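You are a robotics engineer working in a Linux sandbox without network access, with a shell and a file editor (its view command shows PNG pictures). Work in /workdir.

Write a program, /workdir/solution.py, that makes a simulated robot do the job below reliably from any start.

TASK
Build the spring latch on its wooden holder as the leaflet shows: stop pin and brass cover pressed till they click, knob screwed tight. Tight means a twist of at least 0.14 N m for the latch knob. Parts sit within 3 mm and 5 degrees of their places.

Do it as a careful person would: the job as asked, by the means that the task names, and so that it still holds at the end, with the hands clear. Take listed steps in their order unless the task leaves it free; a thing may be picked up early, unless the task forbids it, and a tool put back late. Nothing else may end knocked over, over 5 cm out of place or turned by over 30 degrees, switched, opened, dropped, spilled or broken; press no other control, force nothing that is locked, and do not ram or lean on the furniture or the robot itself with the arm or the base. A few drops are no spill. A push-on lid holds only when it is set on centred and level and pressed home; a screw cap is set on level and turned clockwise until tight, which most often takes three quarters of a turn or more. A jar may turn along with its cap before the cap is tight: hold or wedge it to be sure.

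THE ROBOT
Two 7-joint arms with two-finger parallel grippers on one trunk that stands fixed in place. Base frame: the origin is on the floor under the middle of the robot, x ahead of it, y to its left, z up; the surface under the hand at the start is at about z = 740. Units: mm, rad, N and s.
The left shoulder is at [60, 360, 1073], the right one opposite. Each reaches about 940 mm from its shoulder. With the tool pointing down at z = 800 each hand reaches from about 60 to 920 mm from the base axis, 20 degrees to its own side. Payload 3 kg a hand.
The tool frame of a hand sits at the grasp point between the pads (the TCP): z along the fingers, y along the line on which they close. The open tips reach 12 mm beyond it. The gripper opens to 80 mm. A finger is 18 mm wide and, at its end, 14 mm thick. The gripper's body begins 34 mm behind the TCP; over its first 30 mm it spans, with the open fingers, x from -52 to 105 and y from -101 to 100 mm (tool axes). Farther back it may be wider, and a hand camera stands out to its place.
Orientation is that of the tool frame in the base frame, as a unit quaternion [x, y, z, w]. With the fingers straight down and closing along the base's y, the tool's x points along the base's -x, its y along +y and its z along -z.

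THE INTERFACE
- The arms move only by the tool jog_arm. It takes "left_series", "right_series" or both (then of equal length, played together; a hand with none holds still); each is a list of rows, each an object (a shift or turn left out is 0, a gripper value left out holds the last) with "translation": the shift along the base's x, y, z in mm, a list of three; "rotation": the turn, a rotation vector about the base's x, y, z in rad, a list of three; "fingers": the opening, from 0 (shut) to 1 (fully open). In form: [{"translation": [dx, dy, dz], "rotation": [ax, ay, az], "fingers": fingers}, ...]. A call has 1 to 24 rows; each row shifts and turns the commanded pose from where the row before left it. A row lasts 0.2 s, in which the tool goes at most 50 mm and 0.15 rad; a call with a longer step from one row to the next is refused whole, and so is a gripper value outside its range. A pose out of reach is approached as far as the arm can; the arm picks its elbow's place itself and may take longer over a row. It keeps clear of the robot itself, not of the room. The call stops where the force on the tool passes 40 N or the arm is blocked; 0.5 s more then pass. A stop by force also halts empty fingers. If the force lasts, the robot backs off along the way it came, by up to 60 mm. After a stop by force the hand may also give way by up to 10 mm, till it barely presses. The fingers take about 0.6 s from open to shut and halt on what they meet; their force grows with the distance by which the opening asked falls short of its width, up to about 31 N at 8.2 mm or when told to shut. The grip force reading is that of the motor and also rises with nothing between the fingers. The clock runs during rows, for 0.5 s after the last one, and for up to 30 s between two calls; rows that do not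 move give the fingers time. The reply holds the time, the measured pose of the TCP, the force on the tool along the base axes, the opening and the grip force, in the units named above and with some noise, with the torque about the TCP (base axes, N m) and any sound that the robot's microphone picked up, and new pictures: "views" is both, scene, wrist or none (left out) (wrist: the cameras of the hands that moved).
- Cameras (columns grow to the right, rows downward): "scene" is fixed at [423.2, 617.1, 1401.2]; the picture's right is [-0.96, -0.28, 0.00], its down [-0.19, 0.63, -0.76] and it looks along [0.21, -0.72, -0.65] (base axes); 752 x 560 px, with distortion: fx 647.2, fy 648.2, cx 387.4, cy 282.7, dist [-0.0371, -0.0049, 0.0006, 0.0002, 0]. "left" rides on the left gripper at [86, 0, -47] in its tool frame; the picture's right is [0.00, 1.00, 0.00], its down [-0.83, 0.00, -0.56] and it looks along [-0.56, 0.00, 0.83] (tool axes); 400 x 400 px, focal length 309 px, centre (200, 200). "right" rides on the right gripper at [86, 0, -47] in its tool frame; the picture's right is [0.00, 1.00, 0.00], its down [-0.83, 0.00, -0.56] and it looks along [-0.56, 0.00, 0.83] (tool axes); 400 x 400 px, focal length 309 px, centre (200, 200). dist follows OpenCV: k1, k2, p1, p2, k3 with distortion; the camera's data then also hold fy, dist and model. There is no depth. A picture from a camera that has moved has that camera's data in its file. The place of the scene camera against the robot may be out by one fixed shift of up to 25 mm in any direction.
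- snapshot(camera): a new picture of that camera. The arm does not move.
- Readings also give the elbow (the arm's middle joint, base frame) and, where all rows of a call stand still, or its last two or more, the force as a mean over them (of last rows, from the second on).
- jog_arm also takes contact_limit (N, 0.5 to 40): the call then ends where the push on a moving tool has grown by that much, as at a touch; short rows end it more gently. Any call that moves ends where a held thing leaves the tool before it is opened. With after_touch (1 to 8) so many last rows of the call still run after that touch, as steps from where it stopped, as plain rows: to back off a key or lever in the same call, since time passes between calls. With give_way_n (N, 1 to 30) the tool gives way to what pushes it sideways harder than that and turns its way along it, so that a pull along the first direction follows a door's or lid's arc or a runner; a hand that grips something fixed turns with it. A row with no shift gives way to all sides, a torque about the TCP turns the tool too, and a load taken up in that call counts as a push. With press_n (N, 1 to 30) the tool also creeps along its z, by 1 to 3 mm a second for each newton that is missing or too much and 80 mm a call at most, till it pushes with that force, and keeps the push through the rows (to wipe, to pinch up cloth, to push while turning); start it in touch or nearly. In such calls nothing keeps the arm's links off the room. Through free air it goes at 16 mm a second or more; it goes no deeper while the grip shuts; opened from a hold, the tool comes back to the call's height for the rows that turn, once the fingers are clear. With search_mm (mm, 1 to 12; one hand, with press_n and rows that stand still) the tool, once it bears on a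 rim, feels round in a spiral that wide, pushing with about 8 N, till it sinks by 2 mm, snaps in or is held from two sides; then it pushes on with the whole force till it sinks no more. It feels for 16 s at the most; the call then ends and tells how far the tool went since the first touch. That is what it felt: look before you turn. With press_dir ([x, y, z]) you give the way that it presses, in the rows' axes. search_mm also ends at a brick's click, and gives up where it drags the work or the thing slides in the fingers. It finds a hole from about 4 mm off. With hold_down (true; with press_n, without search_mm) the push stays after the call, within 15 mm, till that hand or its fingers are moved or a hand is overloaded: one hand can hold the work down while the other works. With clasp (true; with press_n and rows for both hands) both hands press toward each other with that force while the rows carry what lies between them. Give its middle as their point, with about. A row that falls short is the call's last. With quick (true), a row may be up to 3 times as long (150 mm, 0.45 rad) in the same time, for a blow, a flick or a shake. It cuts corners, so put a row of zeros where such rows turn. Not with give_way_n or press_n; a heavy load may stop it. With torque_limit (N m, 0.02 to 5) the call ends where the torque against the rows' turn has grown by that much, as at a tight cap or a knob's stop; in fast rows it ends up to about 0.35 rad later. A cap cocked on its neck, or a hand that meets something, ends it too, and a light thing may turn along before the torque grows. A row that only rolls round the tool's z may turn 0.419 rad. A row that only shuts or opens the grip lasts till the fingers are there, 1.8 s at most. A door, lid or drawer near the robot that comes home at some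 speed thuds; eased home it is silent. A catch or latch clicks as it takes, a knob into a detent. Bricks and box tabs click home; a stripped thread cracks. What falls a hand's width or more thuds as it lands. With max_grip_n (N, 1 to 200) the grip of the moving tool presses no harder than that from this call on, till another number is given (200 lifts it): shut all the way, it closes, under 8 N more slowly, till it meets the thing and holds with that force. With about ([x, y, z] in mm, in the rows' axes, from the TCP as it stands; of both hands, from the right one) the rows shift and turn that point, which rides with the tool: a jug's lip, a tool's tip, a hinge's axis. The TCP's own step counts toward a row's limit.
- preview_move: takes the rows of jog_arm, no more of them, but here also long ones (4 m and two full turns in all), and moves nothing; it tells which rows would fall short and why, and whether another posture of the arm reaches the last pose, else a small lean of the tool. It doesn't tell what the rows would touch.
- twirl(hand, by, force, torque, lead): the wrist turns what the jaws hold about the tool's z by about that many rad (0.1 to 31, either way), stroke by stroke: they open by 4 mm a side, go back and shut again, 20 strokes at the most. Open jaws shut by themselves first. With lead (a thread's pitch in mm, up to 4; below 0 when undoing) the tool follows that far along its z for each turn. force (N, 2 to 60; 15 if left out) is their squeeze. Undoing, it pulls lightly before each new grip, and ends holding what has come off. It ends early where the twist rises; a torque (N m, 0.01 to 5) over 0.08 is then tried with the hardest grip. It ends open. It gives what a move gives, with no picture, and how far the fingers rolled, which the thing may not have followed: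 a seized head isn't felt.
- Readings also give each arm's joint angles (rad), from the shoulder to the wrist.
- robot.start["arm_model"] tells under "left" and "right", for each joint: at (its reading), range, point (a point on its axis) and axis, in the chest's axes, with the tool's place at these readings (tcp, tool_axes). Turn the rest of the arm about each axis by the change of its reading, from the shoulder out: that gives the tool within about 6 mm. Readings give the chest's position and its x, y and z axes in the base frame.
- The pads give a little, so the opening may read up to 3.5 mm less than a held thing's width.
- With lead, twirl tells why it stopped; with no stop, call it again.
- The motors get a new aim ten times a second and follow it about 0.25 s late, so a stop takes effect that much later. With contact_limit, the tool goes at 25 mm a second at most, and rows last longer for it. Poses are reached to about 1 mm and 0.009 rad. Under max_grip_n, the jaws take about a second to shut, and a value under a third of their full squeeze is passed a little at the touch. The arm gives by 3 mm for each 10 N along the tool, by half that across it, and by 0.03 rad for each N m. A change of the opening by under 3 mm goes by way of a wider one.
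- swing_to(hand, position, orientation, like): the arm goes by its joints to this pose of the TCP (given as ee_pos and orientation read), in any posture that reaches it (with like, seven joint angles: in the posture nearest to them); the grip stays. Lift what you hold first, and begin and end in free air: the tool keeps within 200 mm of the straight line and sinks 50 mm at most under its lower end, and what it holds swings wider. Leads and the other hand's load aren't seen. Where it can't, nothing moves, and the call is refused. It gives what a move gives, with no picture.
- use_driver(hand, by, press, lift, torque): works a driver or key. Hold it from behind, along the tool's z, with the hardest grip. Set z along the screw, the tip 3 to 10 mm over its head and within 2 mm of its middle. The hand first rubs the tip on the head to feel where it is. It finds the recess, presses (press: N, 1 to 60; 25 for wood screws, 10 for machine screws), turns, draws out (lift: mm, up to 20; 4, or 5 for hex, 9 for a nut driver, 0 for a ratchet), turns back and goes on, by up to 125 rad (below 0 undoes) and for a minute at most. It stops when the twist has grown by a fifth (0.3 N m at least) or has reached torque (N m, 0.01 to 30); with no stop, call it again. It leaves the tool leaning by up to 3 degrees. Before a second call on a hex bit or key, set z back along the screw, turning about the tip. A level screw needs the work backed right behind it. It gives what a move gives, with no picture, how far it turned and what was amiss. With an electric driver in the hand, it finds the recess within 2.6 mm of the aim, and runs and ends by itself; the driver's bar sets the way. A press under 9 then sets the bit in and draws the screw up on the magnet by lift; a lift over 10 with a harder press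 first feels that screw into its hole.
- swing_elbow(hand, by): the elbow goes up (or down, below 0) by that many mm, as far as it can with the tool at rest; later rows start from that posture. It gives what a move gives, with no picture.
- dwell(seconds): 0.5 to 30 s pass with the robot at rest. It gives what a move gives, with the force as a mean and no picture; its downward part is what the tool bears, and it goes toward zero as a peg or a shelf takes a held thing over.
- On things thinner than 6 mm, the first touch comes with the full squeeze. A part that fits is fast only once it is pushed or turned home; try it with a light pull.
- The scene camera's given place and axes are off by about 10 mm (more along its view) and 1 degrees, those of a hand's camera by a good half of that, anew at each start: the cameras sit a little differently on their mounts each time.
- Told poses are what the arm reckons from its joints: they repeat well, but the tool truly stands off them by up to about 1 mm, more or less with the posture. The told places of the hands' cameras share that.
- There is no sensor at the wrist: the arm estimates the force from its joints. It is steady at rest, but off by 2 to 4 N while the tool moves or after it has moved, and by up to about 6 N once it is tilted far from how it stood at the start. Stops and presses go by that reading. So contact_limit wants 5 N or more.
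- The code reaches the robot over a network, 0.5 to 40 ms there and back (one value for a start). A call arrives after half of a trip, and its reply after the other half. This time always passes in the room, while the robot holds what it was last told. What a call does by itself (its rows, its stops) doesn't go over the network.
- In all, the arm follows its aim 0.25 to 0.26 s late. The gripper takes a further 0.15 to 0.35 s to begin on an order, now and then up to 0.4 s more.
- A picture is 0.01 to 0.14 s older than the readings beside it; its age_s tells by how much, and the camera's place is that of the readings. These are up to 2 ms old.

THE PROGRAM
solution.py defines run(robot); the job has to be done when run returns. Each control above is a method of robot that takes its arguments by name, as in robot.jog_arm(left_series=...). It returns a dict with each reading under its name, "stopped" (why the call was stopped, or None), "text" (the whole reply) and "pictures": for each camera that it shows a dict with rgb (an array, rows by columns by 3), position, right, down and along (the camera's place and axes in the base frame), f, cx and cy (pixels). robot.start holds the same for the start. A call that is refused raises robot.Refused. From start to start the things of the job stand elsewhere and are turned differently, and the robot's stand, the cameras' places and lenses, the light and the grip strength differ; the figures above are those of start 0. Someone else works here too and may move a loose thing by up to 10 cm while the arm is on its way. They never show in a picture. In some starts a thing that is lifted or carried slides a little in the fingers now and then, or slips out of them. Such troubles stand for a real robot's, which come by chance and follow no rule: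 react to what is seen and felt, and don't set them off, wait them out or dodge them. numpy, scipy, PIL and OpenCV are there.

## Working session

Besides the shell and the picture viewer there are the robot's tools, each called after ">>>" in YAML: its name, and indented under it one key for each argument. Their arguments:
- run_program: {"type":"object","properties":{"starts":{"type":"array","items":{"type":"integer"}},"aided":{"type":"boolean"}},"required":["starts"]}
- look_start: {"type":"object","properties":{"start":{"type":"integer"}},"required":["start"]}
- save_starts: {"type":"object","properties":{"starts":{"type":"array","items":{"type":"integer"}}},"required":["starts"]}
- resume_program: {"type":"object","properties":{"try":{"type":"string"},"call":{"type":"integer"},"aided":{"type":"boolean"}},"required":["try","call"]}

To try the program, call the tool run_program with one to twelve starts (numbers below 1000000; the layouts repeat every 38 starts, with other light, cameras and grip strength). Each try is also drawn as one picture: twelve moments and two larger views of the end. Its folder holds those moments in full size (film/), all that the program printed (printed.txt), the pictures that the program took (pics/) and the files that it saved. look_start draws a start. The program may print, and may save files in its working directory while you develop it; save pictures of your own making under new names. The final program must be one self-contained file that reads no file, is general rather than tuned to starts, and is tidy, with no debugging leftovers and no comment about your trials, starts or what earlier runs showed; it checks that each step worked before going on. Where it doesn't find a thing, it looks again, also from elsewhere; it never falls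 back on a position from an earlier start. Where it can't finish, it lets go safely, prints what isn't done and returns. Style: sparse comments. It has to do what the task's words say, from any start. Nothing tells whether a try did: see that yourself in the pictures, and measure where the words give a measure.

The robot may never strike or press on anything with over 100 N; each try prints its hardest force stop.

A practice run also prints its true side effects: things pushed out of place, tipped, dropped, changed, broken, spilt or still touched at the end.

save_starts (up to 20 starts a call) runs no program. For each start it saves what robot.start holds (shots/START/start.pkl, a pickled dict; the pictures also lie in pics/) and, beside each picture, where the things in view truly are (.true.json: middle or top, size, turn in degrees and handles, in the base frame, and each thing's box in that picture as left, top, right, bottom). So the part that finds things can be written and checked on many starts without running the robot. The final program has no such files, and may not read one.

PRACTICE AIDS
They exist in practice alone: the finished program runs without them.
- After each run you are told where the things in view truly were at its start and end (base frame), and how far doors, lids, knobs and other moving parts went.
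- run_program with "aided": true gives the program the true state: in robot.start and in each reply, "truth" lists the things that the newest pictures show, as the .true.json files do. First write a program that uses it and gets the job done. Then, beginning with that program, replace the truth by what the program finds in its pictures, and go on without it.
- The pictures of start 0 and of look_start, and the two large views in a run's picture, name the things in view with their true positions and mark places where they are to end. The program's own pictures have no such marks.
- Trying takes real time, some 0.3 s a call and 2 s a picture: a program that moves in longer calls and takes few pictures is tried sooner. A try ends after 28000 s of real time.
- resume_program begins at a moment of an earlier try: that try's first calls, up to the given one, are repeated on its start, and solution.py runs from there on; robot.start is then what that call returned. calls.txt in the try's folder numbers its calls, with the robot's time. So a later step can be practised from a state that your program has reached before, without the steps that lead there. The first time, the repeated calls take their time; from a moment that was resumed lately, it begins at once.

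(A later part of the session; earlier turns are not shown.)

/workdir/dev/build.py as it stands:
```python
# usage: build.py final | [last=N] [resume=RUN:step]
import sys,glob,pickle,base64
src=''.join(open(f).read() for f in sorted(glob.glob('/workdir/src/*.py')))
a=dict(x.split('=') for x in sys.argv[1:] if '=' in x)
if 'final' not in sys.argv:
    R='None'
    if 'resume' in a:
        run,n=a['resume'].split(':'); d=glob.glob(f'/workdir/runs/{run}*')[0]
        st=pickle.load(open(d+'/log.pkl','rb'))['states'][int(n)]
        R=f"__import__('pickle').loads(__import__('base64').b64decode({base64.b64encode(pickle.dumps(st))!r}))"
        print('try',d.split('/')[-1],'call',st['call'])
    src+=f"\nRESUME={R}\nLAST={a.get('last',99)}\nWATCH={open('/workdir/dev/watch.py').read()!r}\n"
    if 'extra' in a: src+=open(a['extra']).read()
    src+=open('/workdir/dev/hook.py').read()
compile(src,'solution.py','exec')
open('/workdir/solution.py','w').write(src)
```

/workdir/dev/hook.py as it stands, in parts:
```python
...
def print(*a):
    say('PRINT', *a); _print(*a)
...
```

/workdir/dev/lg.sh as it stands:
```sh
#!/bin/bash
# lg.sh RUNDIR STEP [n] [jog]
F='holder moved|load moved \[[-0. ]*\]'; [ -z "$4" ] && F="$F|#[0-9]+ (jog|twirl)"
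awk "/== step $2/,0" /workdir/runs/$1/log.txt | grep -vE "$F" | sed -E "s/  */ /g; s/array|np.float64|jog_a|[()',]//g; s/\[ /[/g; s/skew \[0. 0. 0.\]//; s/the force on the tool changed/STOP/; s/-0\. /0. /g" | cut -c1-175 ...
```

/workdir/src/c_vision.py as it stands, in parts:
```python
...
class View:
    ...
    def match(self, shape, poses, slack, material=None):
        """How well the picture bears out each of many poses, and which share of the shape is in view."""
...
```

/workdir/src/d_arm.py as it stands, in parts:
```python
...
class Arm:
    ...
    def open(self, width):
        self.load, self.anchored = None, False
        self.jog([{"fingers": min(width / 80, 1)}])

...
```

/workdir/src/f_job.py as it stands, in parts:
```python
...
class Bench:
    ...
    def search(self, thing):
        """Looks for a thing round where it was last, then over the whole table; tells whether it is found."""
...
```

>>> resume_program:
  try: "038_start14"
  call: 294

```text
start 14: the program ran to its end; ended at 671 s after 141 calls; force stops 0; side effects: none; picture: runs/039_start14/film.png
truly, at the start (base frame, mm): latch plate middle [845.0, 167.0, 749.0], turned -69.0 degrees; nylon guide middle [617.0, 233.0, 753.0], turned -76.0 degrees; nylon guide middle [750.0, 182.0, 753.0], turned -3.0 degrees; coil spring middle [747.0, 116.0, 751.0], turned -3.0 degrees; latch bar middle [638.0, 113.0, 746.0], turned -133.0 degrees; brass cover middle [616.0, -2.0, 754.0], turned -167.0 degrees; latch knob middle [711.0, -153.0, 760.0], turned 5.0 degrees; stop pin middle [536.0, -140.0, 750.0], turned -159.0 degrees; knob board middle [620.0, -165.0, 749.0], turned -90.0 degrees; nylon wheel middle [598.0, 400.0, 749.0], turned -90.0 degrees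; rubber buffer middle [690.0, 399.0, 769.0], turned -90.0 degrees; nylon wheel middle [590.0, 495.0, 749.0], turned -90.0 degrees; rubber buffer middle [690.0, 451.0, 769.0], turned -90.0 degrees; axle washer middle [740.0, 399.0, 770.0], turned -90.0 degrees
truly, at the end (base frame, mm): latch plate middle [756.0, 31.0, 769.0], turned -90.0 degrees; nylon guide middle [756.0, -11.0, 776.0], turned -90.0 degrees; nylon guide middle [756.0, 73.0, 776.0], turned -90.0 degrees; coil spring middle [756.0, 40.0, 776.0], turned -90.0 degrees; latch bar middle [756.0, 27.0, 776.0], turned -90.0 degrees; brass cover middle [756.0, 31.0, 777.0], turned -90.0 degrees; latch knob middle [711.0, -153.0, 760.0], turned 5.0 degrees; stop pin middle [756.0, 95.0, 785.0], turned 168.0 degrees; knob board middle [620.0, -165.0, 749.0], turned -90.0 degrees; leaflet middle [1025.0, 2.0, 873.0], turned -89.0 degrees; axle board middle [765.0, 425.0, 756.0], turned -90.0 degrees; nylon wheel middle [598.0, 400.0, 749.0], turned -90.0 degrees
```

```bash
cd /workdir && ls -d runs/039* && dev/lg.sh $(basename runs/039*) 7 40; python dev/build.py extra=dev/drop.py
```

```text
runs/039_start14
== step 7 at call 294 clock 468.1
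 stock cover:[609 67 754]
 inspect cover True [604.2 59.8 754. ] tilt 180 v2 tip 0 res [0.86 604 60 754]
 plan cover [604.2 59.8 754. ] tilt 180 None
 plan cover [604.2 59.8 754. ] tilt 180 None
 plan cover [604.2 59.8 754. ] tilt 180 None
 plan cover [604.2 59.8 754. ] tilt 180 None
 plan cover [604.2 59.8 754. ] tilt 180 None
 plan cover [604.2 59.8 754. ] tilt 180 None
 plan cover [604.2 59.8 754. ] tilt 180 None
 plan cover [604.2 59.8 754. ] tilt 180 None
 plan cover [604.2 59.8 754. ] tilt 180 None
 plan cover [604.2 59.8 754. ] tilt 180 None
 plan cover [604.2 59.8 754. ] tilt 180 None
 plan cover [604.2 59.8 754. ] tilt 180 None
 plan cover [604.2 59.8 754. ] tilt 180 None
 plan cover [604.2 59.8 754. ] tilt 180 None
 plan cover [604.2 59.8 754. ] tilt 180 None
 plan cover [604.2 59.8 754. ] tilt 180 None
 plan cover [604.2 59.8 754. ] tilt 180 None
 plan cover [604.2 59.8 754. ] tilt 180 None
 plan cover [604.2 59.8 754. ] tilt 180 None
 plan cover [604.2 59.8 754. ] tilt 180 None
 plan cover [604.2 59.8 754. ] tilt 180 None
 plan cover [604.2 59.8 754. ] tilt 180 None
 plan cover [604.2 59.8 754. ] tilt 180 None
 plan cover [604.2 59.8 754. ] tilt 180 None
 plan cover [604.2 59.8 754. ] tilt 180 None
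 plan cover [604.2 59.8 754. ] tilt 180 12.4 left lean [37.9 -24.2] [0. 45.] yaw -123 180 open 49.5  at [38.8 0.  11.2] to [602.  15.  828.8]
 take cover True moved [-0.8 0.2 0.1 0. ] rates [0.71 0.64]
 v6 load moved [0.3 0.1 -1.1 0.1 0.3 -0.1] rate 0.80
 shift cover True [599.2 15. 790. ]
 plan cover [599.2 15. 790. ] tilt 90 None
 inspect cover True [598.4 14.8 790. ] tilt 90 v8 tip 0 res [0.84 598 15 790]
 plan cover [598.4 14.8 790. ] tilt 90 None
 plan cover [598.4 14.8 790. ] tilt 90 None
 plan cover [598.4 14.8 790. ] tilt 90 None
 plan cover [598.4 14.8 790. ] tilt 90 11.7 left lean [0.2 -52. ] [-32.9 19. ] yaw 0 60 open 49.5  at [40.6 0.  19.9] to [619.5 40.2 759.9]
 take cover True moved [-0.4 0.6 -2.1 0. ] rates [0.54 0.79]
 v12 load moved [-0.2 0. 0.2 -0.2 -0.2 0.1] rate 0.52
```

>>> run_program:
  starts: [0,3,12,20,11]
  aided: true

```text
start 0: the program ran to its end; ended at 866 s after 448 calls; force stops 0; side effects: none; picture: runs/040_start0/film.png
truly, at the start (base frame, mm): latch plate middle [791.0, 122.0, 749.0], turned 50.0 degrees; nylon guide middle [746.0, 233.0, 753.0], turned -151.0 degrees; nylon guide middle [718.0, -124.0, 753.0], turned 13.0 degrees; coil spring middle [835.0, -35.0, 751.0], turned 177.0 degrees; latch bar middle [605.0, -57.0, 746.0], turned 77.0 degrees; brass cover middle [718.0, -231.0, 754.0], turned -152.0 degrees; latch knob middle [518.0, -52.0, 760.0], turned 59.0 degrees; stop pin middle [590.0, 84.0, 750.0], turned -145.0 degrees; knob board middle [570.0, -215.0, 749.0], turned -90.0 degrees; rubber buffer middle [640.0, 349.0, 769.0], turned -90.0 degrees; axle washer middle [690.0, 349.0, 770.0], turned -90.0 degrees; nylon wheel middle [548.0, 350.0, 749.0], turned -90.0 degrees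; brass bush middle [740.0, 349.0, 773.0], turned -90.0 degrees; rubber buffer middle [640.0, 401.0, 769.0], turned -90.0 degrees; axle washer middle [690.0, 401.0, 770.0], turned -90.0 degrees; axle bolt middle [790.0, 349.0, 765.0], turned -70.0 degrees
truly, at the end (base frame, mm): latch plate middle [705.0, -20.0, 769.0], turned -90.0 degrees; nylon guide middle [705.0, 5.0, 777.0], turned -88.0 degrees; nylon guide middle [705.0, -61.0, 776.0], turned -89.0 degrees; coil spring middle [628.0, -26.0, 751.0], turned 78.0 degrees; latch bar middle [603.0, -56.0, 746.0], turned 78.0 degrees; brass cover middle [718.0, -231.0, 754.0], turned -152.0 degrees; stop pin middle [590.0, 84.0, 750.0], turned -145.0 degrees; nylon wheel middle [548.0, 350.0, 749.0], turned -90.0 degrees; rubber buffer middle [640.0, 349.0, 769.0], turned -90.0 degrees; rubber buffer middle [640.0, 401.0, 769.0], turned -90.0 degrees; knob board middle [570.0, -215.0, 749.0], turned -90.0 degrees; axle washer middle [690.0, 349.0, 770.0], turned -90.0 degrees; axle washer middle [690.0, 401.0, 770.0], turned -90.0 degrees; axle board middle [715.0, 375.0, 756.0], turned -90.0 degrees; brass bush middle [740.0, 349.0, 773.0], turned -90.0 degrees; brass bush middle [740.0, 401.0, 773.0], turned -90.0 degrees
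Stopped: the spring wasn't found. Not done: spring, bar, stop pin, cover, knob.

start 3: the program ran to its end; ended at 819 s after 575 calls; force stops 0; side effects: none; picture: runs/040_start3/film.png
truly, at the start (base frame, mm): latch plate middle [706.0, 158.0, 749.0], turned -106.0 degrees; nylon guide middle [574.0, 128.0, 753.0], turned 89.0 degrees; nylon guide middle [535.0, 61.0, 753.0], turned 79.0 degrees; coil spring middle [766.0, 277.0, 751.0], turned 160.0 degrees; latch bar middle [472.0, 172.0, 746.0], turned -90.0 degrees; brass cover middle [489.0, 15.0, 754.0], turned -4.0 degrees; latch knob middle [715.0, -82.0, 760.0], turned -170.0 degrees; stop pin middle [507.0, 142.0, 750.0], turned 46.0 degrees; rubber buffer middle [590.0, 349.0, 769.0], turned -90.0 degrees; nylon wheel middle [498.0, 350.0, 749.0], turned -90.0 degrees; rubber buffer middle [590.0, 401.0, 769.0], turned -90.0 degrees; axle washer middle [640.0, 349.0, 770.0], turned -90.0 degrees; axle washer middle [640.0, 401.0, 770.0], turned -90.0 degrees; knob board middle [520.0, -215.0, 749.0], turned -90.0 degrees; brass bush middle [690.0, 349.0, 773.0], turned -90.0 degrees; nylon wheel middle [490.0, 445.0, 749.0], turned -90.0 degrees
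truly, at the end (base frame, mm): latch plate middle [656.0, -19.0, 769.0], turned -90.0 degrees; nylon guide middle [656.0, -61.0, 776.0], turned -90.0 degrees; nylon guide middle [655.0, 23.0, 776.0], turned 90.0 degrees; coil spring middle [811.0, -68.0, 751.0], turned 90.0 degrees; latch bar middle [472.0, 172.0, 746.0], turned -90.0 degrees; brass cover middle [489.0, 15.0, 754.0], turned -4.0 degrees; latch knob middle [729.0, -153.0, 760.0], turned -173.0 degrees; stop pin middle [507.0, 142.0, 750.0], turned 46.0 degrees; nylon wheel middle [498.0, 350.0, 749.0], turned -90.0 degrees; nylon wheel middle [490.0, 445.0, 749.0], turned -90.0 degrees; rubber buffer middle [590.0, 349.0, 769.0], turned -90.0 degrees; rubber buffer middle [590.0, 401.0, 769.0], turned -90.0 degrees; knob board middle [520.0, -215.0, 749.0], turned -90.0 degrees; axle washer middle [640.0, 349.0, 770.0], turned -90.0 degrees; axle washer middle [640.0, 401.0, 770.0], turned -90.0 degrees; axle board middle [665.0, 375.0, 756.0], turned -90.0 degrees
Stopped: the spring couldn't be taken. Not done: spring, bar, stop pin, cover, knob.

start 12: the program ran to its end; ended at 922 s after 495 calls; force stops 0; side effects: none; picture: runs/040_start12/film.png
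truly, at the start (base frame, mm): latch plate middle [834.0, 193.0, 749.0], turned 30.0 degrees; nylon guide middle [734.0, 41.0, 753.0], turned 77.0 degrees; nylon guide middle [782.0, 99.0, 753.0], turned -16.0 degrees; coil spring middle [570.0, 158.0, 751.0], turned -180.0 degrees; latch bar middle [620.0, -28.0, 746.0], turned -76.0 degrees; brass cover middle [824.0, -252.0, 754.0], turned -65.0 degrees; latch knob middle [709.0, -239.0, 760.0], turned 122.0 degrees; stop pin middle [673.0, -7.0, 750.0], turned -10.0 degrees; rubber buffer middle [690.0, 299.0, 769.0], turned -90.0 degrees; nylon wheel middle [598.0, 300.0, 749.0], turned -90.0 degrees; rubber buffer middle [690.0, 351.0, 769.0], turned -90.0 degrees; axle washer middle [740.0, 299.0, 770.0], turned -90.0 degrees; axle washer middle [740.0, 351.0, 770.0], turned -90.0 degrees; knob board middle [620.0, -265.0, 749.0], turned -90.0 degrees; brass bush middle [790.0, 299.0, 773.0], turned -90.0 degrees; nylon wheel middle [590.0, 395.0, 749.0], turned -90.0 degrees
truly, at the end (base frame, mm): latch plate middle [755.0, -69.0, 769.0], turned -90.0 degrees; nylon guide middle [755.0, -27.0, 776.0], turned -91.0 degrees; nylon guide middle [756.0, -111.0, 776.0], turned -90.0 degrees; coil spring middle [756.0, -61.0, 776.0], turned -92.0 degrees; latch bar middle [645.0, -243.0, 746.0], turned -87.0 degrees; brass cover middle [686.0, 115.0, 754.0], turned 0.0 degrees; latch knob middle [709.0, -239.0, 760.0], turned 122.0 degrees; stop pin middle [673.0, -7.0, 750.0], turned -10.0 degrees; nylon wheel middle [590.0, 395.0, 749.0], turned -90.0 degrees; nylon wheel middle [598.0, 300.0, 749.0], turned -90.0 degrees; knob board middle [610.0, -266.0, 749.0], turned -88.0 degrees; rubber buffer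 middle [690.0, 351.0, 769.0], turned -90.0 degrees; rubber buffer middle [690.0, 299.0, 769.0], turned -90.0 degrees; axle washer middle [740.0, 351.0, 770.0], turned -90.0 degrees; axle washer middle [740.0, 299.0, 770.0], turned -90.0 degrees; axle board middle [765.0, 325.0, 756.0], turned -90.0 degrees
Stopped: the bar couldn't be taken. Not done: bar, stop pin, cover, knob.

start 20: the program ran to its end; ended at 836 s after 495 calls; force stops 0; side effects: none; picture: runs/040_start20/film.png
truly, at the start (base frame, mm): latch plate middle [707.0, 64.0, 749.0], turned -163.0 degrees; nylon guide middle [548.0, 111.0, 753.0], turned -22.0 degrees; nylon guide middle [609.0, 6.0, 753.0], turned 126.0 degrees; coil spring middle [483.0, 160.0, 751.0], turned 16.0 degrees; latch bar middle [508.0, -12.0, 746.0], turned 76.0 degrees; brass cover middle [694.0, -255.0, 754.0], turned -62.0 degrees; latch knob middle [506.0, -133.0, 760.0], turned -96.0 degrees; stop pin middle [726.0, -155.0, 750.0], turned 83.0 degrees; knob board middle [520.0, -315.0, 749.0], turned -90.0 degrees; rubber buffer middle [590.0, 249.0, 769.0], turned -90.0 degrees; axle washer middle [640.0, 249.0, 770.0], turned -90.0 degrees; rubber buffer middle [590.0, 301.0, 769.0], turned -90.0 degrees; brass bush middle [690.0, 249.0, 773.0], turned -90.0 degrees; axle washer middle [640.0, 301.0, 770.0], turned -90.0 degrees; nylon wheel middle [498.0, 250.0, 749.0], turned -90.0 degrees; brass bush middle [690.0, 301.0, 773.0], turned -90.0 degrees
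truly, at the end (base frame, mm): latch plate middle [654.0, -119.0, 769.0], turned -90.0 degrees; nylon guide middle [654.0, -77.0, 776.0], turned -90.0 degrees; nylon guide middle [654.0, -162.0, 776.0], turned -90.0 degrees; coil spring middle [654.0, -109.0, 780.0], turned -90.0 degrees; latch bar middle [558.0, -292.0, 746.0], turned -91.0 degrees; brass cover middle [618.0, 65.0, 754.0], turned 0.0 degrees; latch knob middle [506.0, -133.0, 760.0], turned -96.0 degrees; stop pin middle [742.0, -153.0, 747.0], turned 97.0 degrees; nylon wheel middle [490.0, 345.0, 749.0], turned -90.0 degrees; knob board middle [520.0, -315.0, 749.0], turned -90.0 degrees; nylon wheel middle [498.0, 250.0, 749.0], turned -90.0 degrees; rubber buffer middle [590.0, 301.0, 769.0], turned -90.0 degrees; rubber buffer middle [590.0, 249.0, 769.0], turned -90.0 degrees; axle washer middle [640.0, 301.0, 770.0], turned -90.0 degrees; axle washer middle [640.0, 249.0, 770.0], turned -90.0 degrees; brass bush middle [690.0, 301.0, 773.0], turned -90.0 degrees
Stopped: the bar couldn't be taken. Not done: bar, stop pin, cover, knob.

start 11: the program ran to its end; ended at 1119 s after 638 calls; force stops 0; side effects: none; picture: runs/040_start11/film.png
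truly, at the start (base frame, mm): latch plate middle [729.0, 268.0, 749.0], turned 56.0 degrees; nylon guide middle [812.0, 133.0, 753.0], turned 125.0 degrees; nylon guide middle [651.0, 51.0, 753.0], turned 32.0 degrees; coil spring middle [591.0, 78.0, 751.0], turned -93.0 degrees; latch bar middle [495.0, 316.0, 746.0], turned 106.0 degrees; brass cover middle [700.0, -46.0, 754.0], turned 2.0 degrees; latch knob middle [606.0, 280.0, 760.0], turned 89.0 degrees; stop pin middle [820.0, -189.0, 750.0], turned -162.0 degrees; knob board middle [570.0, -115.0, 749.0], turned -90.0 degrees; nylon wheel middle [548.0, 450.0, 749.0], turned -90.0 degrees; rubber buffer middle [640.0, 449.0, 769.0], turned -90.0 degrees; nylon wheel middle [540.0, 545.0, 749.0], turned -90.0 degrees; rubber buffer middle [640.0, 501.0, 769.0], turned -90.0 degrees; axle washer middle [690.0, 449.0, 770.0], turned -90.0 degrees; axle washer middle [690.0, 501.0, 770.0], turned -90.0 degrees; brass bush middle [740.0, 449.0, 773.0], turned -90.0 degrees
truly, at the end (base frame, mm): latch plate middle [704.0, 81.0, 769.0], turned -90.0 degrees; nylon guide middle [704.0, 38.0, 776.0], turned 90.0 degrees; nylon guide middle [705.0, 123.0, 776.0], turned 90.0 degrees; coil spring middle [705.0, 91.0, 776.0], turned 91.0 degrees; latch bar middle [594.0, -90.0, 746.0], turned -88.0 degrees; brass cover middle [550.0, 15.0, 754.0], turned 0.0 degrees; latch knob middle [606.0, 280.0, 760.0], turned 89.0 degrees; stop pin middle [820.0, -189.0, 750.0], turned -162.0 degrees; nylon wheel middle [548.0, 450.0, 749.0], turned -90.0 degrees; rubber buffer middle [640.0, 449.0, 769.0], turned -90.0 degrees; nylon wheel middle [540.0, 545.0, 749.0], turned -90.0 degrees; rubber buffer middle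 [640.0, 501.0, 769.0], turned -90.0 degrees; axle washer middle [690.0, 449.0, 770.0], turned -90.0 degrees; knob board middle [558.0, -116.0, 749.0], turned -90.0 degrees; axle washer middle [690.0, 501.0, 770.0], turned -90.0 degrees; brass bush middle [740.0, 449.0, 773.0], turned -90.0 degrees
Stopped: the bar couldn't be taken. Not done: bar, stop pin, cover, knob.
```

```bash
cd /workdir && cat > dev/ds.py <<'E'
# drop test summary
import sys,glob,re
for d in sorted(glob.glob(f'/workdir/runs/{sys.argv[1]}_start'+(sys.argv[2] if len(sys.argv)>2 else '*')),key=lambda d:int(d.split('start')[1])):
    out=[];prev=None
    for l in open(d+'/log.txt').read().split('\n'):
        l=re.sub(r'\s+',' ',l.strip()); t=None
        if 'NOTE drop' in l: t='\n  '+l[5:]
        elif m:=re.match(r'inspect (\D+) (True|False) .* tilt (\S+) (v\d+) tip (\S+) res \[(.*)\]',l):
            r=re.findall(r'\((.*?)\)',m[6]); t=f"i:{m[1][:5]}{'' if m[2]=='True' else '!'} {m[4]} t{m[3]}/{m[5]} "+(r[-1].replace(',','') if r else '')
        elif re.search(r'SETBACK|REFUSED|PRINT|Error|shift|NOTE|take .* False|== end|passed|blocked|thud|pop',l) and 'slipped' not in l: t=l.split('[')[0][:70] if '#' != l[0] else l[:8]+l[-30:]
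        elif 'slipped' in l: t='slip'+l.split()[1]
        if t and t!=prev: out.append(t)
        prev=t or prev
    print('##',d.split('/')[-1],' | '.join(out)[:2600])
E
python dev/ds.py 040
```

```text
## 040_start0 
  drop plate [ -8. -51.] | slip#38 | i:plate v20 t13/13 0.8 647 -9 769 | shift plate True  | i:plate v27 t0/0 0.93 624 168 749 | 
  drop guide [ 2. -10.] | slip#118 | i:guide v40 t0/0 0.91 718 -125 753 | take guide False moved  | i:guide v46 t0/0 0.91 718 -125 753 | take guide False moved  | i:guide! v57 tFalse/False 0.53 918 -166 753 | i:guide! v59 tFalse/False 0.22 710 -87 757 | i:guide! v63 tFalse/False 0.52 921 -165 755 | i:guide! v65 tFalse/False 0.33 978 -162 758 | i:guide v76 t0/0 0.67 705 23 775 | 
  drop guide [ 3. 48.] | slip#234 | i:guide v82 t90/0 0.86 825 -128 746 | shift guide True  | i:guide v88 t90/0 0.85 555 8 746 | shift guide True  | i:guide v95 t0/0 0.94 550 9 753 | 
  drop spring [28. -2.] | slip#332 | i:sprin v108 t0/0 0.64 626 -24 758 | take spring False moved  | i:sprin v114 t0/0 0.64 626 -25 759 | SETBACK #381 the spring didn't meet the posts | i:sprin! v124 tFalse/False 0.54 625 -26 759 | i:sprin! v128 tFalse/False 0.5 705 4 780 | i:sprin! v138 tFalse/False 0.37 542 -221 765 | i:sprin! v140 tFalse/False 0.3 540 -230 767 | i:sprin! v151 tFalse/False 0.55 626 -26 757 | i:sprin! v162 tFalse/False 0.56 634 -26 758 | PRINT Stopped: the spring wasn't found. Not done: spring, bar, stop pi | == end call 448 clock 866.3 cpu 151
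## 040_start3 
  drop plate [-72. 38.] | slip#39 | i:plate v20 t20/20 0.81 722 44 761 | shift plate True  | i:plate v27 t0/0 0.92 669 165 750 | 
  drop guide [44. 31.] | slip#121 | i:guide v39 t90/0 0.79 698 -170 746 | shift guide True  | i:guide v45 t90/0 0.84 509 -75 746 | shift guide True  | i:guide v52 t0/0 0.86 507 -74 753 | 
  drop guide [19. 37.] | slip#220 | i:guide v64 t90/0 0.88 726 -78 746 | shift guide True  | i:guide v70 t90/0 0.81 509 -75 746 | shift guide True  | i:guide v77 t0/0 0.86 507 -74 753 | 
  drop spring [39. 52.] | slip#327 | i:sprin v89 t0/0 0.77 813 -67 751 | shift spring False  | NOTE tug spring False  | SETBACK #358 the spring couldn't be taken | i:sprin v91 t0/0 0.86 812 -67 751 | shift spring False  | NOTE tug spring False  | SETBACK #385 the spring couldn't be taken | i:sprin v93 t180/0 0.78 813 -68 751 | shift spring False  | NOTE tug spring False  | SETBACK #411 the spring couldn't be taken | i:sprin v95 t0/0 0.88 812 -67 751 | shift spring False  | NOTE tug spring False  | SETBACK #438 the spring couldn't be taken | i:sprin v97 t180/0 0.77 813 -68 751 | shift spring False  | NOTE tug spring False  | SETBACK #464 the spring couldn't be taken | i:sprin v99 t0/0 0.88 812 -67 751 | shift spring False  | NOTE tug spring False  | SETBACK #491 the spring couldn't be taken | i:sprin v101 t180/0 0.78 813 -65 751 | shift spring False  | NOTE tug spring False  | SETBACK #517 the spring couldn't be taken | i:sprin v103 t0/0 0.87 811 -67 751 | shift spring False  | NOTE tug spring False  | SETBACK #544 the spring couldn't be taken | i:sprin v105 t180/0 0.76 813 -67 751 | shift spring False  | NOTE tug spring False  | SETBACK #570 the spring couldn't be taken | PRINT Stopped: the spring couldn't be taken. Not done: spring, bar, st | == end call 575 clock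 819.5 cpu 167
## 040_start11 
  drop plate [ 41. -47.] | slip#38 | i:plate v20 t17/17 0.77 651 19 768 | i:guide v24 t0/0 0.92 812 134 753 | shift plate True  | i:plate v31 t0/0 0.9 559 -6 749 | 
  drop guide [-9. 32.] | slip#121 | i:guide v44 t90/0 0.9 637 52 746 | shift guide True  | i:guide v50 t90/0 0.9 559 -5 746 | shift guide True  | i:guide v57 t0/0 0.95 556 -6 753 | i:guide v65 t90/0 0.94 780 43 746 | shift guide True  | i:guide v71 t90/0 0.95 559 -6 746 | shift guide True  | i:guide v78 t0/0 0.93 556 -5 753 | 
  drop guide [-30. -7.] | slip#282 | i:guide v85 t73/17 0.87 705 85 781 | shift guide True  | i:guide v92 t0/0 0.96 560 -6 753 | 
  drop spring [-54. -49.] | slip#360 | i:sprin v104 t180/0 0.91 665 215 751 | SETBACK #408 the spring didn't go in | i:bar v118 t0/0 0.79 495 315 746 | i:cover v120 t0/0 0.83 700 -48 754 | shift cover True  | shift bar True  | 
  drop bar [ 7. -37.] | slip#512 | i:bar v135 t90/0 0.75 622 114 746 | take bar False moved  | shift bar True  | take bar False moved  | shift bar True  | take bar False moved  | shift bar True  | i:bar v146 t90/0 0.69 594 -89 746 | shift bar False  | NOTE tug bar False  | SETBACK #567 the bar couldn't be taken | i:bar v149 t90/0 0.72 594 -89 746 | shift bar False  | NOTE tug bar False  | SETBACK #575 the bar couldn't be taken | i:bar v152 t90/0 0.69 593 -88 746 | shift bar False  | NOTE tug bar False  | SETBACK #584 the bar couldn't be taken | i:bar v155 t90/0 0.69 594 -90 746 | shift bar False  | NOTE tug bar False  | SETBACK #592 the bar couldn't be taken | i:bar v158 t90/0 0.72 593 -89 746 | shift bar False  | NOTE tug bar False  | SETBACK #600 the bar couldn't be taken | i:bar v161 t90/0 0.73 593 -89 746 | shift bar False  | NOTE tug bar False  | SETBACK #608 the bar couldn't be taken | i:bar v164 t90/0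 0.72 593 -89 746 | shift bar False  | NOTE tug bar False  | SETBACK #617 the bar couldn't be taken | i:bar v167 t90/0 0.7 593 -89 746 | shift bar False  | NOTE tug bar False  | SETBACK #625 the bar couldn't be taken | i:bar v170 t90/0 0.72 594 -89 746 | shift bar False  | NOTE tug bar False  | SETBACK #633 the bar couldn't be taken | PRINT Stopped: the bar couldn't be taken. Not done: bar, stop pin, cov | == end call 638 clock 1119.4 cpu 181
## 040_start12 
  drop plate [-40. -6.] | slip#38 | i:plate v20 t7/7 0.79 756 -22 774 | shift plate True  | i:plate v27 t0/0 0.92 677 115 749 | 
  drop guide [ -5. -35.] | slip#121 | i:guide v40 t90/0 0.9 686 -100 746 | shift guide True  | i:guide v47 t0/0 0.86 653 95 753 | 
  drop guide [13. 22.] | slip#202 | i:guide v59 t90/0 0.76 881 -206 746 | shift guide False  | i:cover v61 t0/0 0.88 824 -253 754 | shift guide False  | shift cover True  | shift guide True  | i:guide v72 t0/0 0.85 805 94 753 | 
  drop spring [-37. 8.] | slip#306 | i:sprin v85 t0/0 0.79 720 9 751 | take spring False moved  | i:sprin v91 t180/0 0.78 720 10 751 | 
  drop bar [-54. -27.] | slip#385 | i:bar v104 t88/14 0.75 703 46 763 | shift bar True  | i:bar! v111 tFalse/False 0.32 850 -365 747 | i:bar v113 t90/0 0.71 645 -242 746 | shift bar False  | NOTE tug bar False  | SETBACK #425 the bar couldn't be taken | i:bar v115 t93/3 0.73 645 -242 747 | shift bar False  | NOTE tug bar False  | SETBACK #431 the bar couldn't be taken | i:bar v118 t90/0 0.76 645 -243 746 | shift bar False  | NOTE tug bar False  | SETBACK #439 the bar couldn't be taken | i:bar v121 t90/0 0.76 645 -243 746 | shift bar False  | NOTE tug bar False  | SETBACK #447 the bar couldn't be taken | i:bar v124 t90/0 0.74 645 -242 746 | shift bar False  | NOTE tug bar False  | SETBACK #455 the bar couldn't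 be taken | i:bar v127 t90/0 0.76 645 -243 746 | shift bar False  | NOTE tug bar False  | SETBACK #463 the bar couldn't be taken | i:bar v130 t90/0 0.77 645 -243 746 | shift bar False  | NOTE tug bar False  | SETBACK #472 the bar couldn't be taken | i:bar v133 t90/0 0.77 645 -243 746 | shift bar False  | NOTE tug bar False  | SETBACK #481 the bar couldn't be taken | i:bar v136 t90/0 0.76 645 -243 746 | shift bar False  | NOTE tug bar False  | SETBACK #490 the bar couldn't be taken | PRINT Stopped: the bar couldn't be taken. Not done: bar, stop pin, cov | == end call 495 clock 921.8 cpu 153
## 040_start20 
  drop plate [-73. -5.] | slip#40 | i:plate v20 t12/12 0.77 653 -21 761 | shift plate True  | i:plate v27 t0/0 0.94 689 65 749 | 
  drop guide [-6. 15.] | slip#115 | i:guide v39 t90/0 0.84 808 -76 746 | shift guide True  | i:guide v46 t0/0 0.92 595 86 753 | 
  drop guide [-30. -3.] | slip#195 | i:guide! v58 tFalse/False 0.71 655 -75 777 | i:guide v61 t90/0 0.83 659 -109 777 | shift guide True  | 
  drop spring [54. 27.] | slip#279 | i:sprin v78 t0/0 0.73 719 -169 751 | i:bar v86 t176/4 0.76 508 -12 747 | i:cover v88 t0/0 0.83 694 -254 754 | shift cover True  | shift bar True  | i:bar v99 t0/0 0.83 519 -14 746 | 
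  drop bar [-54. 11.] | slip#409 | i:bar v105 t90/0 0.88 722 -9 746 | shift bar True  | i:bar v112 t90/0 0.87 558 -291 746 | shift bar False  | NOTE tug bar False  | SETBACK #442 the bar couldn't be taken | i:bar v114 t90/0 0.88 558 -292 746 | shift bar False  | NOTE tug bar False  | SETBACK #448 the bar couldn't be taken | i:bar v116 t90/0 0.86 558 -292 746 | shift bar False  | NOTE tug bar False  | SETBACK #454 the bar couldn't be taken | i:bar v118 t90/0 0.88 558 -292 746 | shift bar False  | NOTE tug bar False  | SETBACK #460 the bar couldn't be taken | i:bar v120 t90/0 0.88 558 -292 746 | shift bar False  | NOTE tug bar False  | SETBACK #466 the bar couldn't be taken | i:bar v122 t90/0 0.87 558 -292 746 | shift bar False  | NOTE tug bar False  | SETBACK #472 the bar couldn't be taken | i:bar v124 t90/0 0.87 558 -292 746 | shift bar False  | NOTE tug bar False  | SETBACK #478 the bar couldn't be taken | i:bar v126 t90/0 0.88 558 -292 746 | shift bar False  | NOTE tug bar False  | SETBACK #484 the bar couldn't be taken | i:bar v128 t90/0 0.87 558 -292 746 | shift bar False  | NOTE tug bar False  | SETBACK #490 the bar couldn't be taken | PRINT Stopped: the bar couldn't be taken. Not done: bar, stop pin, cov | == end call 495 clock 836.0 cpu 134
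```

```bash
cd /workdir && dev/lg.sh 040_start0 2 75 | grep -v "load moved" | awk '!/plan .* None/ || !s[$0]++' | cut -c1-150 | head -62; dev/lg.sh 040_start3 4 400 | grep -E "preview|plan" | sed -n '2,8p' | cut -c1-250
```

```text
== step 2 at call 100 clock 203.7
 plan guide [745.8 232.6 753. ] tilt 0 3.1 left lean [0. -0.] [0.1 -0.1] yaw 29 -90 open 37.5  at [0. 0. 16.] to [704.9 21.9 790.9]
 take guide True moved [-0.2 0.3 0.1 -0.2] rates [0.92 0.81]
 NOTE drop guide [2. -10.]
 SETBACK #118 the guide slipped out of the fingers
== step 2 at call 120 clock 228.9
 stock guide:[718 -124 753]
 inspect guide True [717.7 -124.7 753. ] tilt 0 v40 tip 0 res [0.9 718 -124 753 0.91 718 -125 753]
 plan guide [717.7 -124.7 753. ] tilt 0 3.9 right lean [0. -0.] [0.1 -0.1] yaw 13 90 open 37.5  at [0. 0. 16.] to [704.9 21.9 790.9]
 doubt guide v41
 take guide False moved [0. 0. 0. -0.] rates [1.0 0.0]
 stock guide:[717 -125 753]
 inspect guide True [717.7 -124.6 753. ] tilt 0 v46 tip 0 res [1.01 718 -125 753 0.91 718 -125 753]
 plan guide [717.7 -124.6 753. ] tilt 0 3.9 right lean [0. 0.] [0.1 -0.1] yaw 13 90 open 37.5  at [0. 0. 16.] to [704.9 21.9 790.9]
 take guide True moved [0. 0.1 0. -1.1] rates [1.0 0.64]
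 hover leave [-43.3 0.7 50.4]
 lowered 1.3 off [0.1 -1.8 1.3]
 VERIFY v52 guide [0. 0.5 0.8 0.3 -0.9 -0.5] sup 0.60 476
 cpu 13
== step 3 at call 169 clock 331.1
 plan guide [717.1 -125.2 753. ] tilt 0 2.9 right lean [0. 0.] [0.1 -0.1] yaw 13 90 open 37.5  at [0. 0. 16.] to [704.8 -61.4 790.5]
 take guide False moved [-0.4 0. 0. 0. ] rates [0.0]
 stock guide:[914 -167 753]
 inspect guide False [914. -167.4 753. ] tilt False v57 tip False res [0.54 920 -165 753 0.53 918 -166 753]
 inspect guide False [716.7 -125.2 753. ] tilt False v59 tip False res [0.22 710 -87 757]
 stock guide:None
 inspect guide False [954.6 -162.6 753. ] tilt False v63 tip False res [0.54 922 -166 761 0.52 921 -165 755]
 inspect guide False [977.4 -161.8 753. ] tilt False v65 tip False res [0.33 978 -162 758]
 stock guide:[705 23 775]
 inspect guide True [704.6 22.7 774.6] tilt 0 v76 tip 0 res [0.67 704 22 775 0.67 705 23 775]
 plan guide [704.6 22.7 774.6] tilt 0 4.1 right lean [0. -0.] [0.1 -0.1] yaw 87 90 open 37.5  at [0. 0. 16.] to [704.8 -61.4 790.5]
 take guide True moved [0.3 -0.4 0. 0.4] rates [0.72 0.53]
 NOTE drop guide [3. 48.]
 SETBACK #234 the guide slipped out of the fingers
== step 3 at call 236 clock 475.5
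 stock guide:[826 -129 746]
 inspect guide True [825.1 -128. 746. ] tilt 90 v82 tip 0 res [0.86 825 -128 746]
 plan guide [825.1 -128. 746. ] tilt 90 None
 plan guide [825.1 -128. 746. ] tilt 90 3.6 right lean [0. -0.] [0. 0.] yaw 19 90 open 37.5  at [7.5 0.  8.5] to [554.1 -0.1 753.5]
 take guide True moved [0. -0.3 0.2 0. ] rates [0.85 0.86]
 shift guide True [554.1 8.4 746. ]
 plan guide [554.1 8.4 746. ] tilt 90 None
 inspect guide True [555.1 7.7 746. ] tilt 90 v88 tip 0 res [0.85 555 8 746]
 plan guide [555.1 7.7 746. ] tilt 90 None
 plan guide [555.1 7.7 746. ] tilt 90 12.6 left lean [0.3 45. ] [0. -31.] yaw 0 0 open 37.5  at [-9.5 0.  9.5] to [547.1 8.4 765.4]
 take guide True moved [0. 0.4 0.1 0. ] rates [0.75 0.76]
 shift guide True [554.1 8.4 753.8]
 stock guide:[550 9 753]
 inspect guide True [549.7 8.7 753. ] tilt 0 v95 tip 0 res [0.94 550 9 753]
 plan guide [549.7 8.7 753. ] tilt 0 3.0 right lean [0. -0.] [0.1 -0.1] yaw 0 90 open 37.5  at [0. 0. 16.] to [704.8 -61.4 790.5]
 take guide True moved [0.1 -0.3 0. 0. ] rates [0.91 0.77]
 hover leave [41.2 -0.2 49.7]
 lowered 1.8 off [-0.2 -0.1 1.8]
 VERIFY v101 guide [-0.7 0.2 1.6 0.2 0.1 0.3] sup 0.82 514
 cpu 31
== step 4 at call 314 clock 600.9
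 plan spring [834.6 -36.1 751. ] tilt 0 8.9 right lean [-1.2 -22. ] [-21.9 -0.1] yaw 177 90 open 33.6  at [-1.  0.  9.6] to [705.  -10.6 783.7]
 take spring True moved [-0.1 -0.4 0. 0.1] rates [0.88 0.78]
 NOTE drop spring [28. -2.]
 SETBACK #332 the spring slipped out of the fingers
== step 4 at call 334 clock 626.1
 stock spring:[629 -25 751]
 plan spring [812.9 -67.3 751. ] tilt 0 None
 preview: right hand would fall short: row 3 4 row 3: joint 1 2 at its end 1 is at the shoulder; short by 37.0 mm and 0.0 rad; another posture of the arm reaches the last pose
 preview: right hand would fall short: row 3 4 row 3: joint 1 2 at its end 1 is at the shoulder; short by 37.0 mm and 0.0 rad; another posture of the arm reaches the last pose
 preview: right hand would fall short: row 3 4 row 3: joint 1 2 at its end 1 is at the shoulder; short by 37.0 mm and 0.0 rad; another posture of the arm reaches the last pose
 preview: right hand would fall short: row 3 4 row 3: joint 1 2 at its end 1 is at the shoulder; short by 37.0 mm and 0.0 rad; another posture of the arm reaches the last pose
 preview: right hand would fall short: row 3 4 row 3: joint 1 2 at its end 1 is at the shoulder; short by 37.0 mm and 0.0 rad; another posture of the arm reaches the last pose
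 preview: right hand would fall short: row 2 3 4 row 2: joint 1 2 at its end 1 is at the shoulder; short by 22.0 mm and 0.209 rad; another posture of the arm reaches the last 
```

```bash
cd /workdir && for r in 040_start11 040_start20 040_start12 040_start0; do echo $r; awk '/== step 4/,/== step 5/' runs/$r/log.txt | grep -E "'contac': 6|VERIFY|hover leave|SETBACK" | sed -E "s/  */ /g; s/the force on the tool changed/STOP/; s/jog_a|\{'contac': 6\}//g" | tail -8 | cut -c1-110; done; python dev/show.py 040_start0 "[36,37,39,40,75,76,107,108]" 4 0.9
```

```text
040_start11
 #407  l  [-12.8 -0.3 48.5] F [0.2 0.9 0.2] w 21.6 STOP
 SETBACK #408 the spring didn't go in
 #413  l  [-140.6 -43.5 21.8] F [-0.7 -1.9 -1.8] w 21.8 STOP
 hover leave [-2. -0.5 43.4]
 #440  l  [-1.7 -0.8 47.5] F [-0.7 -0.5 0.1] w 21.1 STOP
 #442  l  [-8.5 -1.3 50.4] F [ 0.7 -1. -0.2] w 21.1 STOP
 #444  l  [-7. -0.5 44.6] F [-0.1 -0.7 1.6] w 21.1 STOP
 VERIFY v116 spring [-1.2 0.1 0.8 -1.1 0.9 -0.1] sup 0.85 233
040_start20
 SETBACK #279 the spring slipped out of the fingers
 hover leave [11.6 -0.9 40.1]
 #312  r  [11.5 -0.8 47.4] F [0.1 1.3 0.9] w 21.1 STOP
 #314  r  [ 3.2 -0.8 50.2] F [ 2.1 1.3 -0.6] w 21.1 STOP
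 #320  r  [ 4.7 -0.5 47.2] F [-0.7 1.2 0.7] w 21.1 STOP
 #327  r  [ 3.8 -0.6 47.1] F [-1.1 1. 1. ] w 21.1 STOP
 #334  r  [ 5.3 -0.6 46.3] F [-0.7 1.2 1.7] w 21.1 STOP
 VERIFY v84 spring [-0.7 -0.3 0.5 -0.2 0.1 -1.3] sup 0.79 328
040_start12
 SETBACK #306 the spring slipped out of the fingers
 hover leave [ 8.9 -0.1 41.5]
 #356  r  [ 8.7 0.1 46.6] F [0.8 0.6 2.4] w 21.1 STOP
 #358  r  [-1.3 0.4 49.6] F [0. 2. 0.8] w 21.1 STOP
 #364  r  [-1. 0.6 43.2] F [-0.6 0.9 2.6] w 21.1 STOP
 VERIFY v97 spring [ 0.4 -0.5 -0.3 0.3 1.4 -1. ] sup 0.75 358
040_start0
 SETBACK #332 the spring slipped out of the fingers
 hover leave [ 1.7 -0.2 50.2]
 #379  r  [ 1.6 0.3 67.4] F [-0.1 2. 1.4] w 18.4 STOP
 #381  r  [-15.7 -0.4 70.6] F [0.5 0. 1.3] w 18.4 
 SETBACK #381 the spring didn't meet the posts
 #386  r  [ 7.8 -78.2 33.8] F [-0.1 1.1 -0.5] w 18.4 
```

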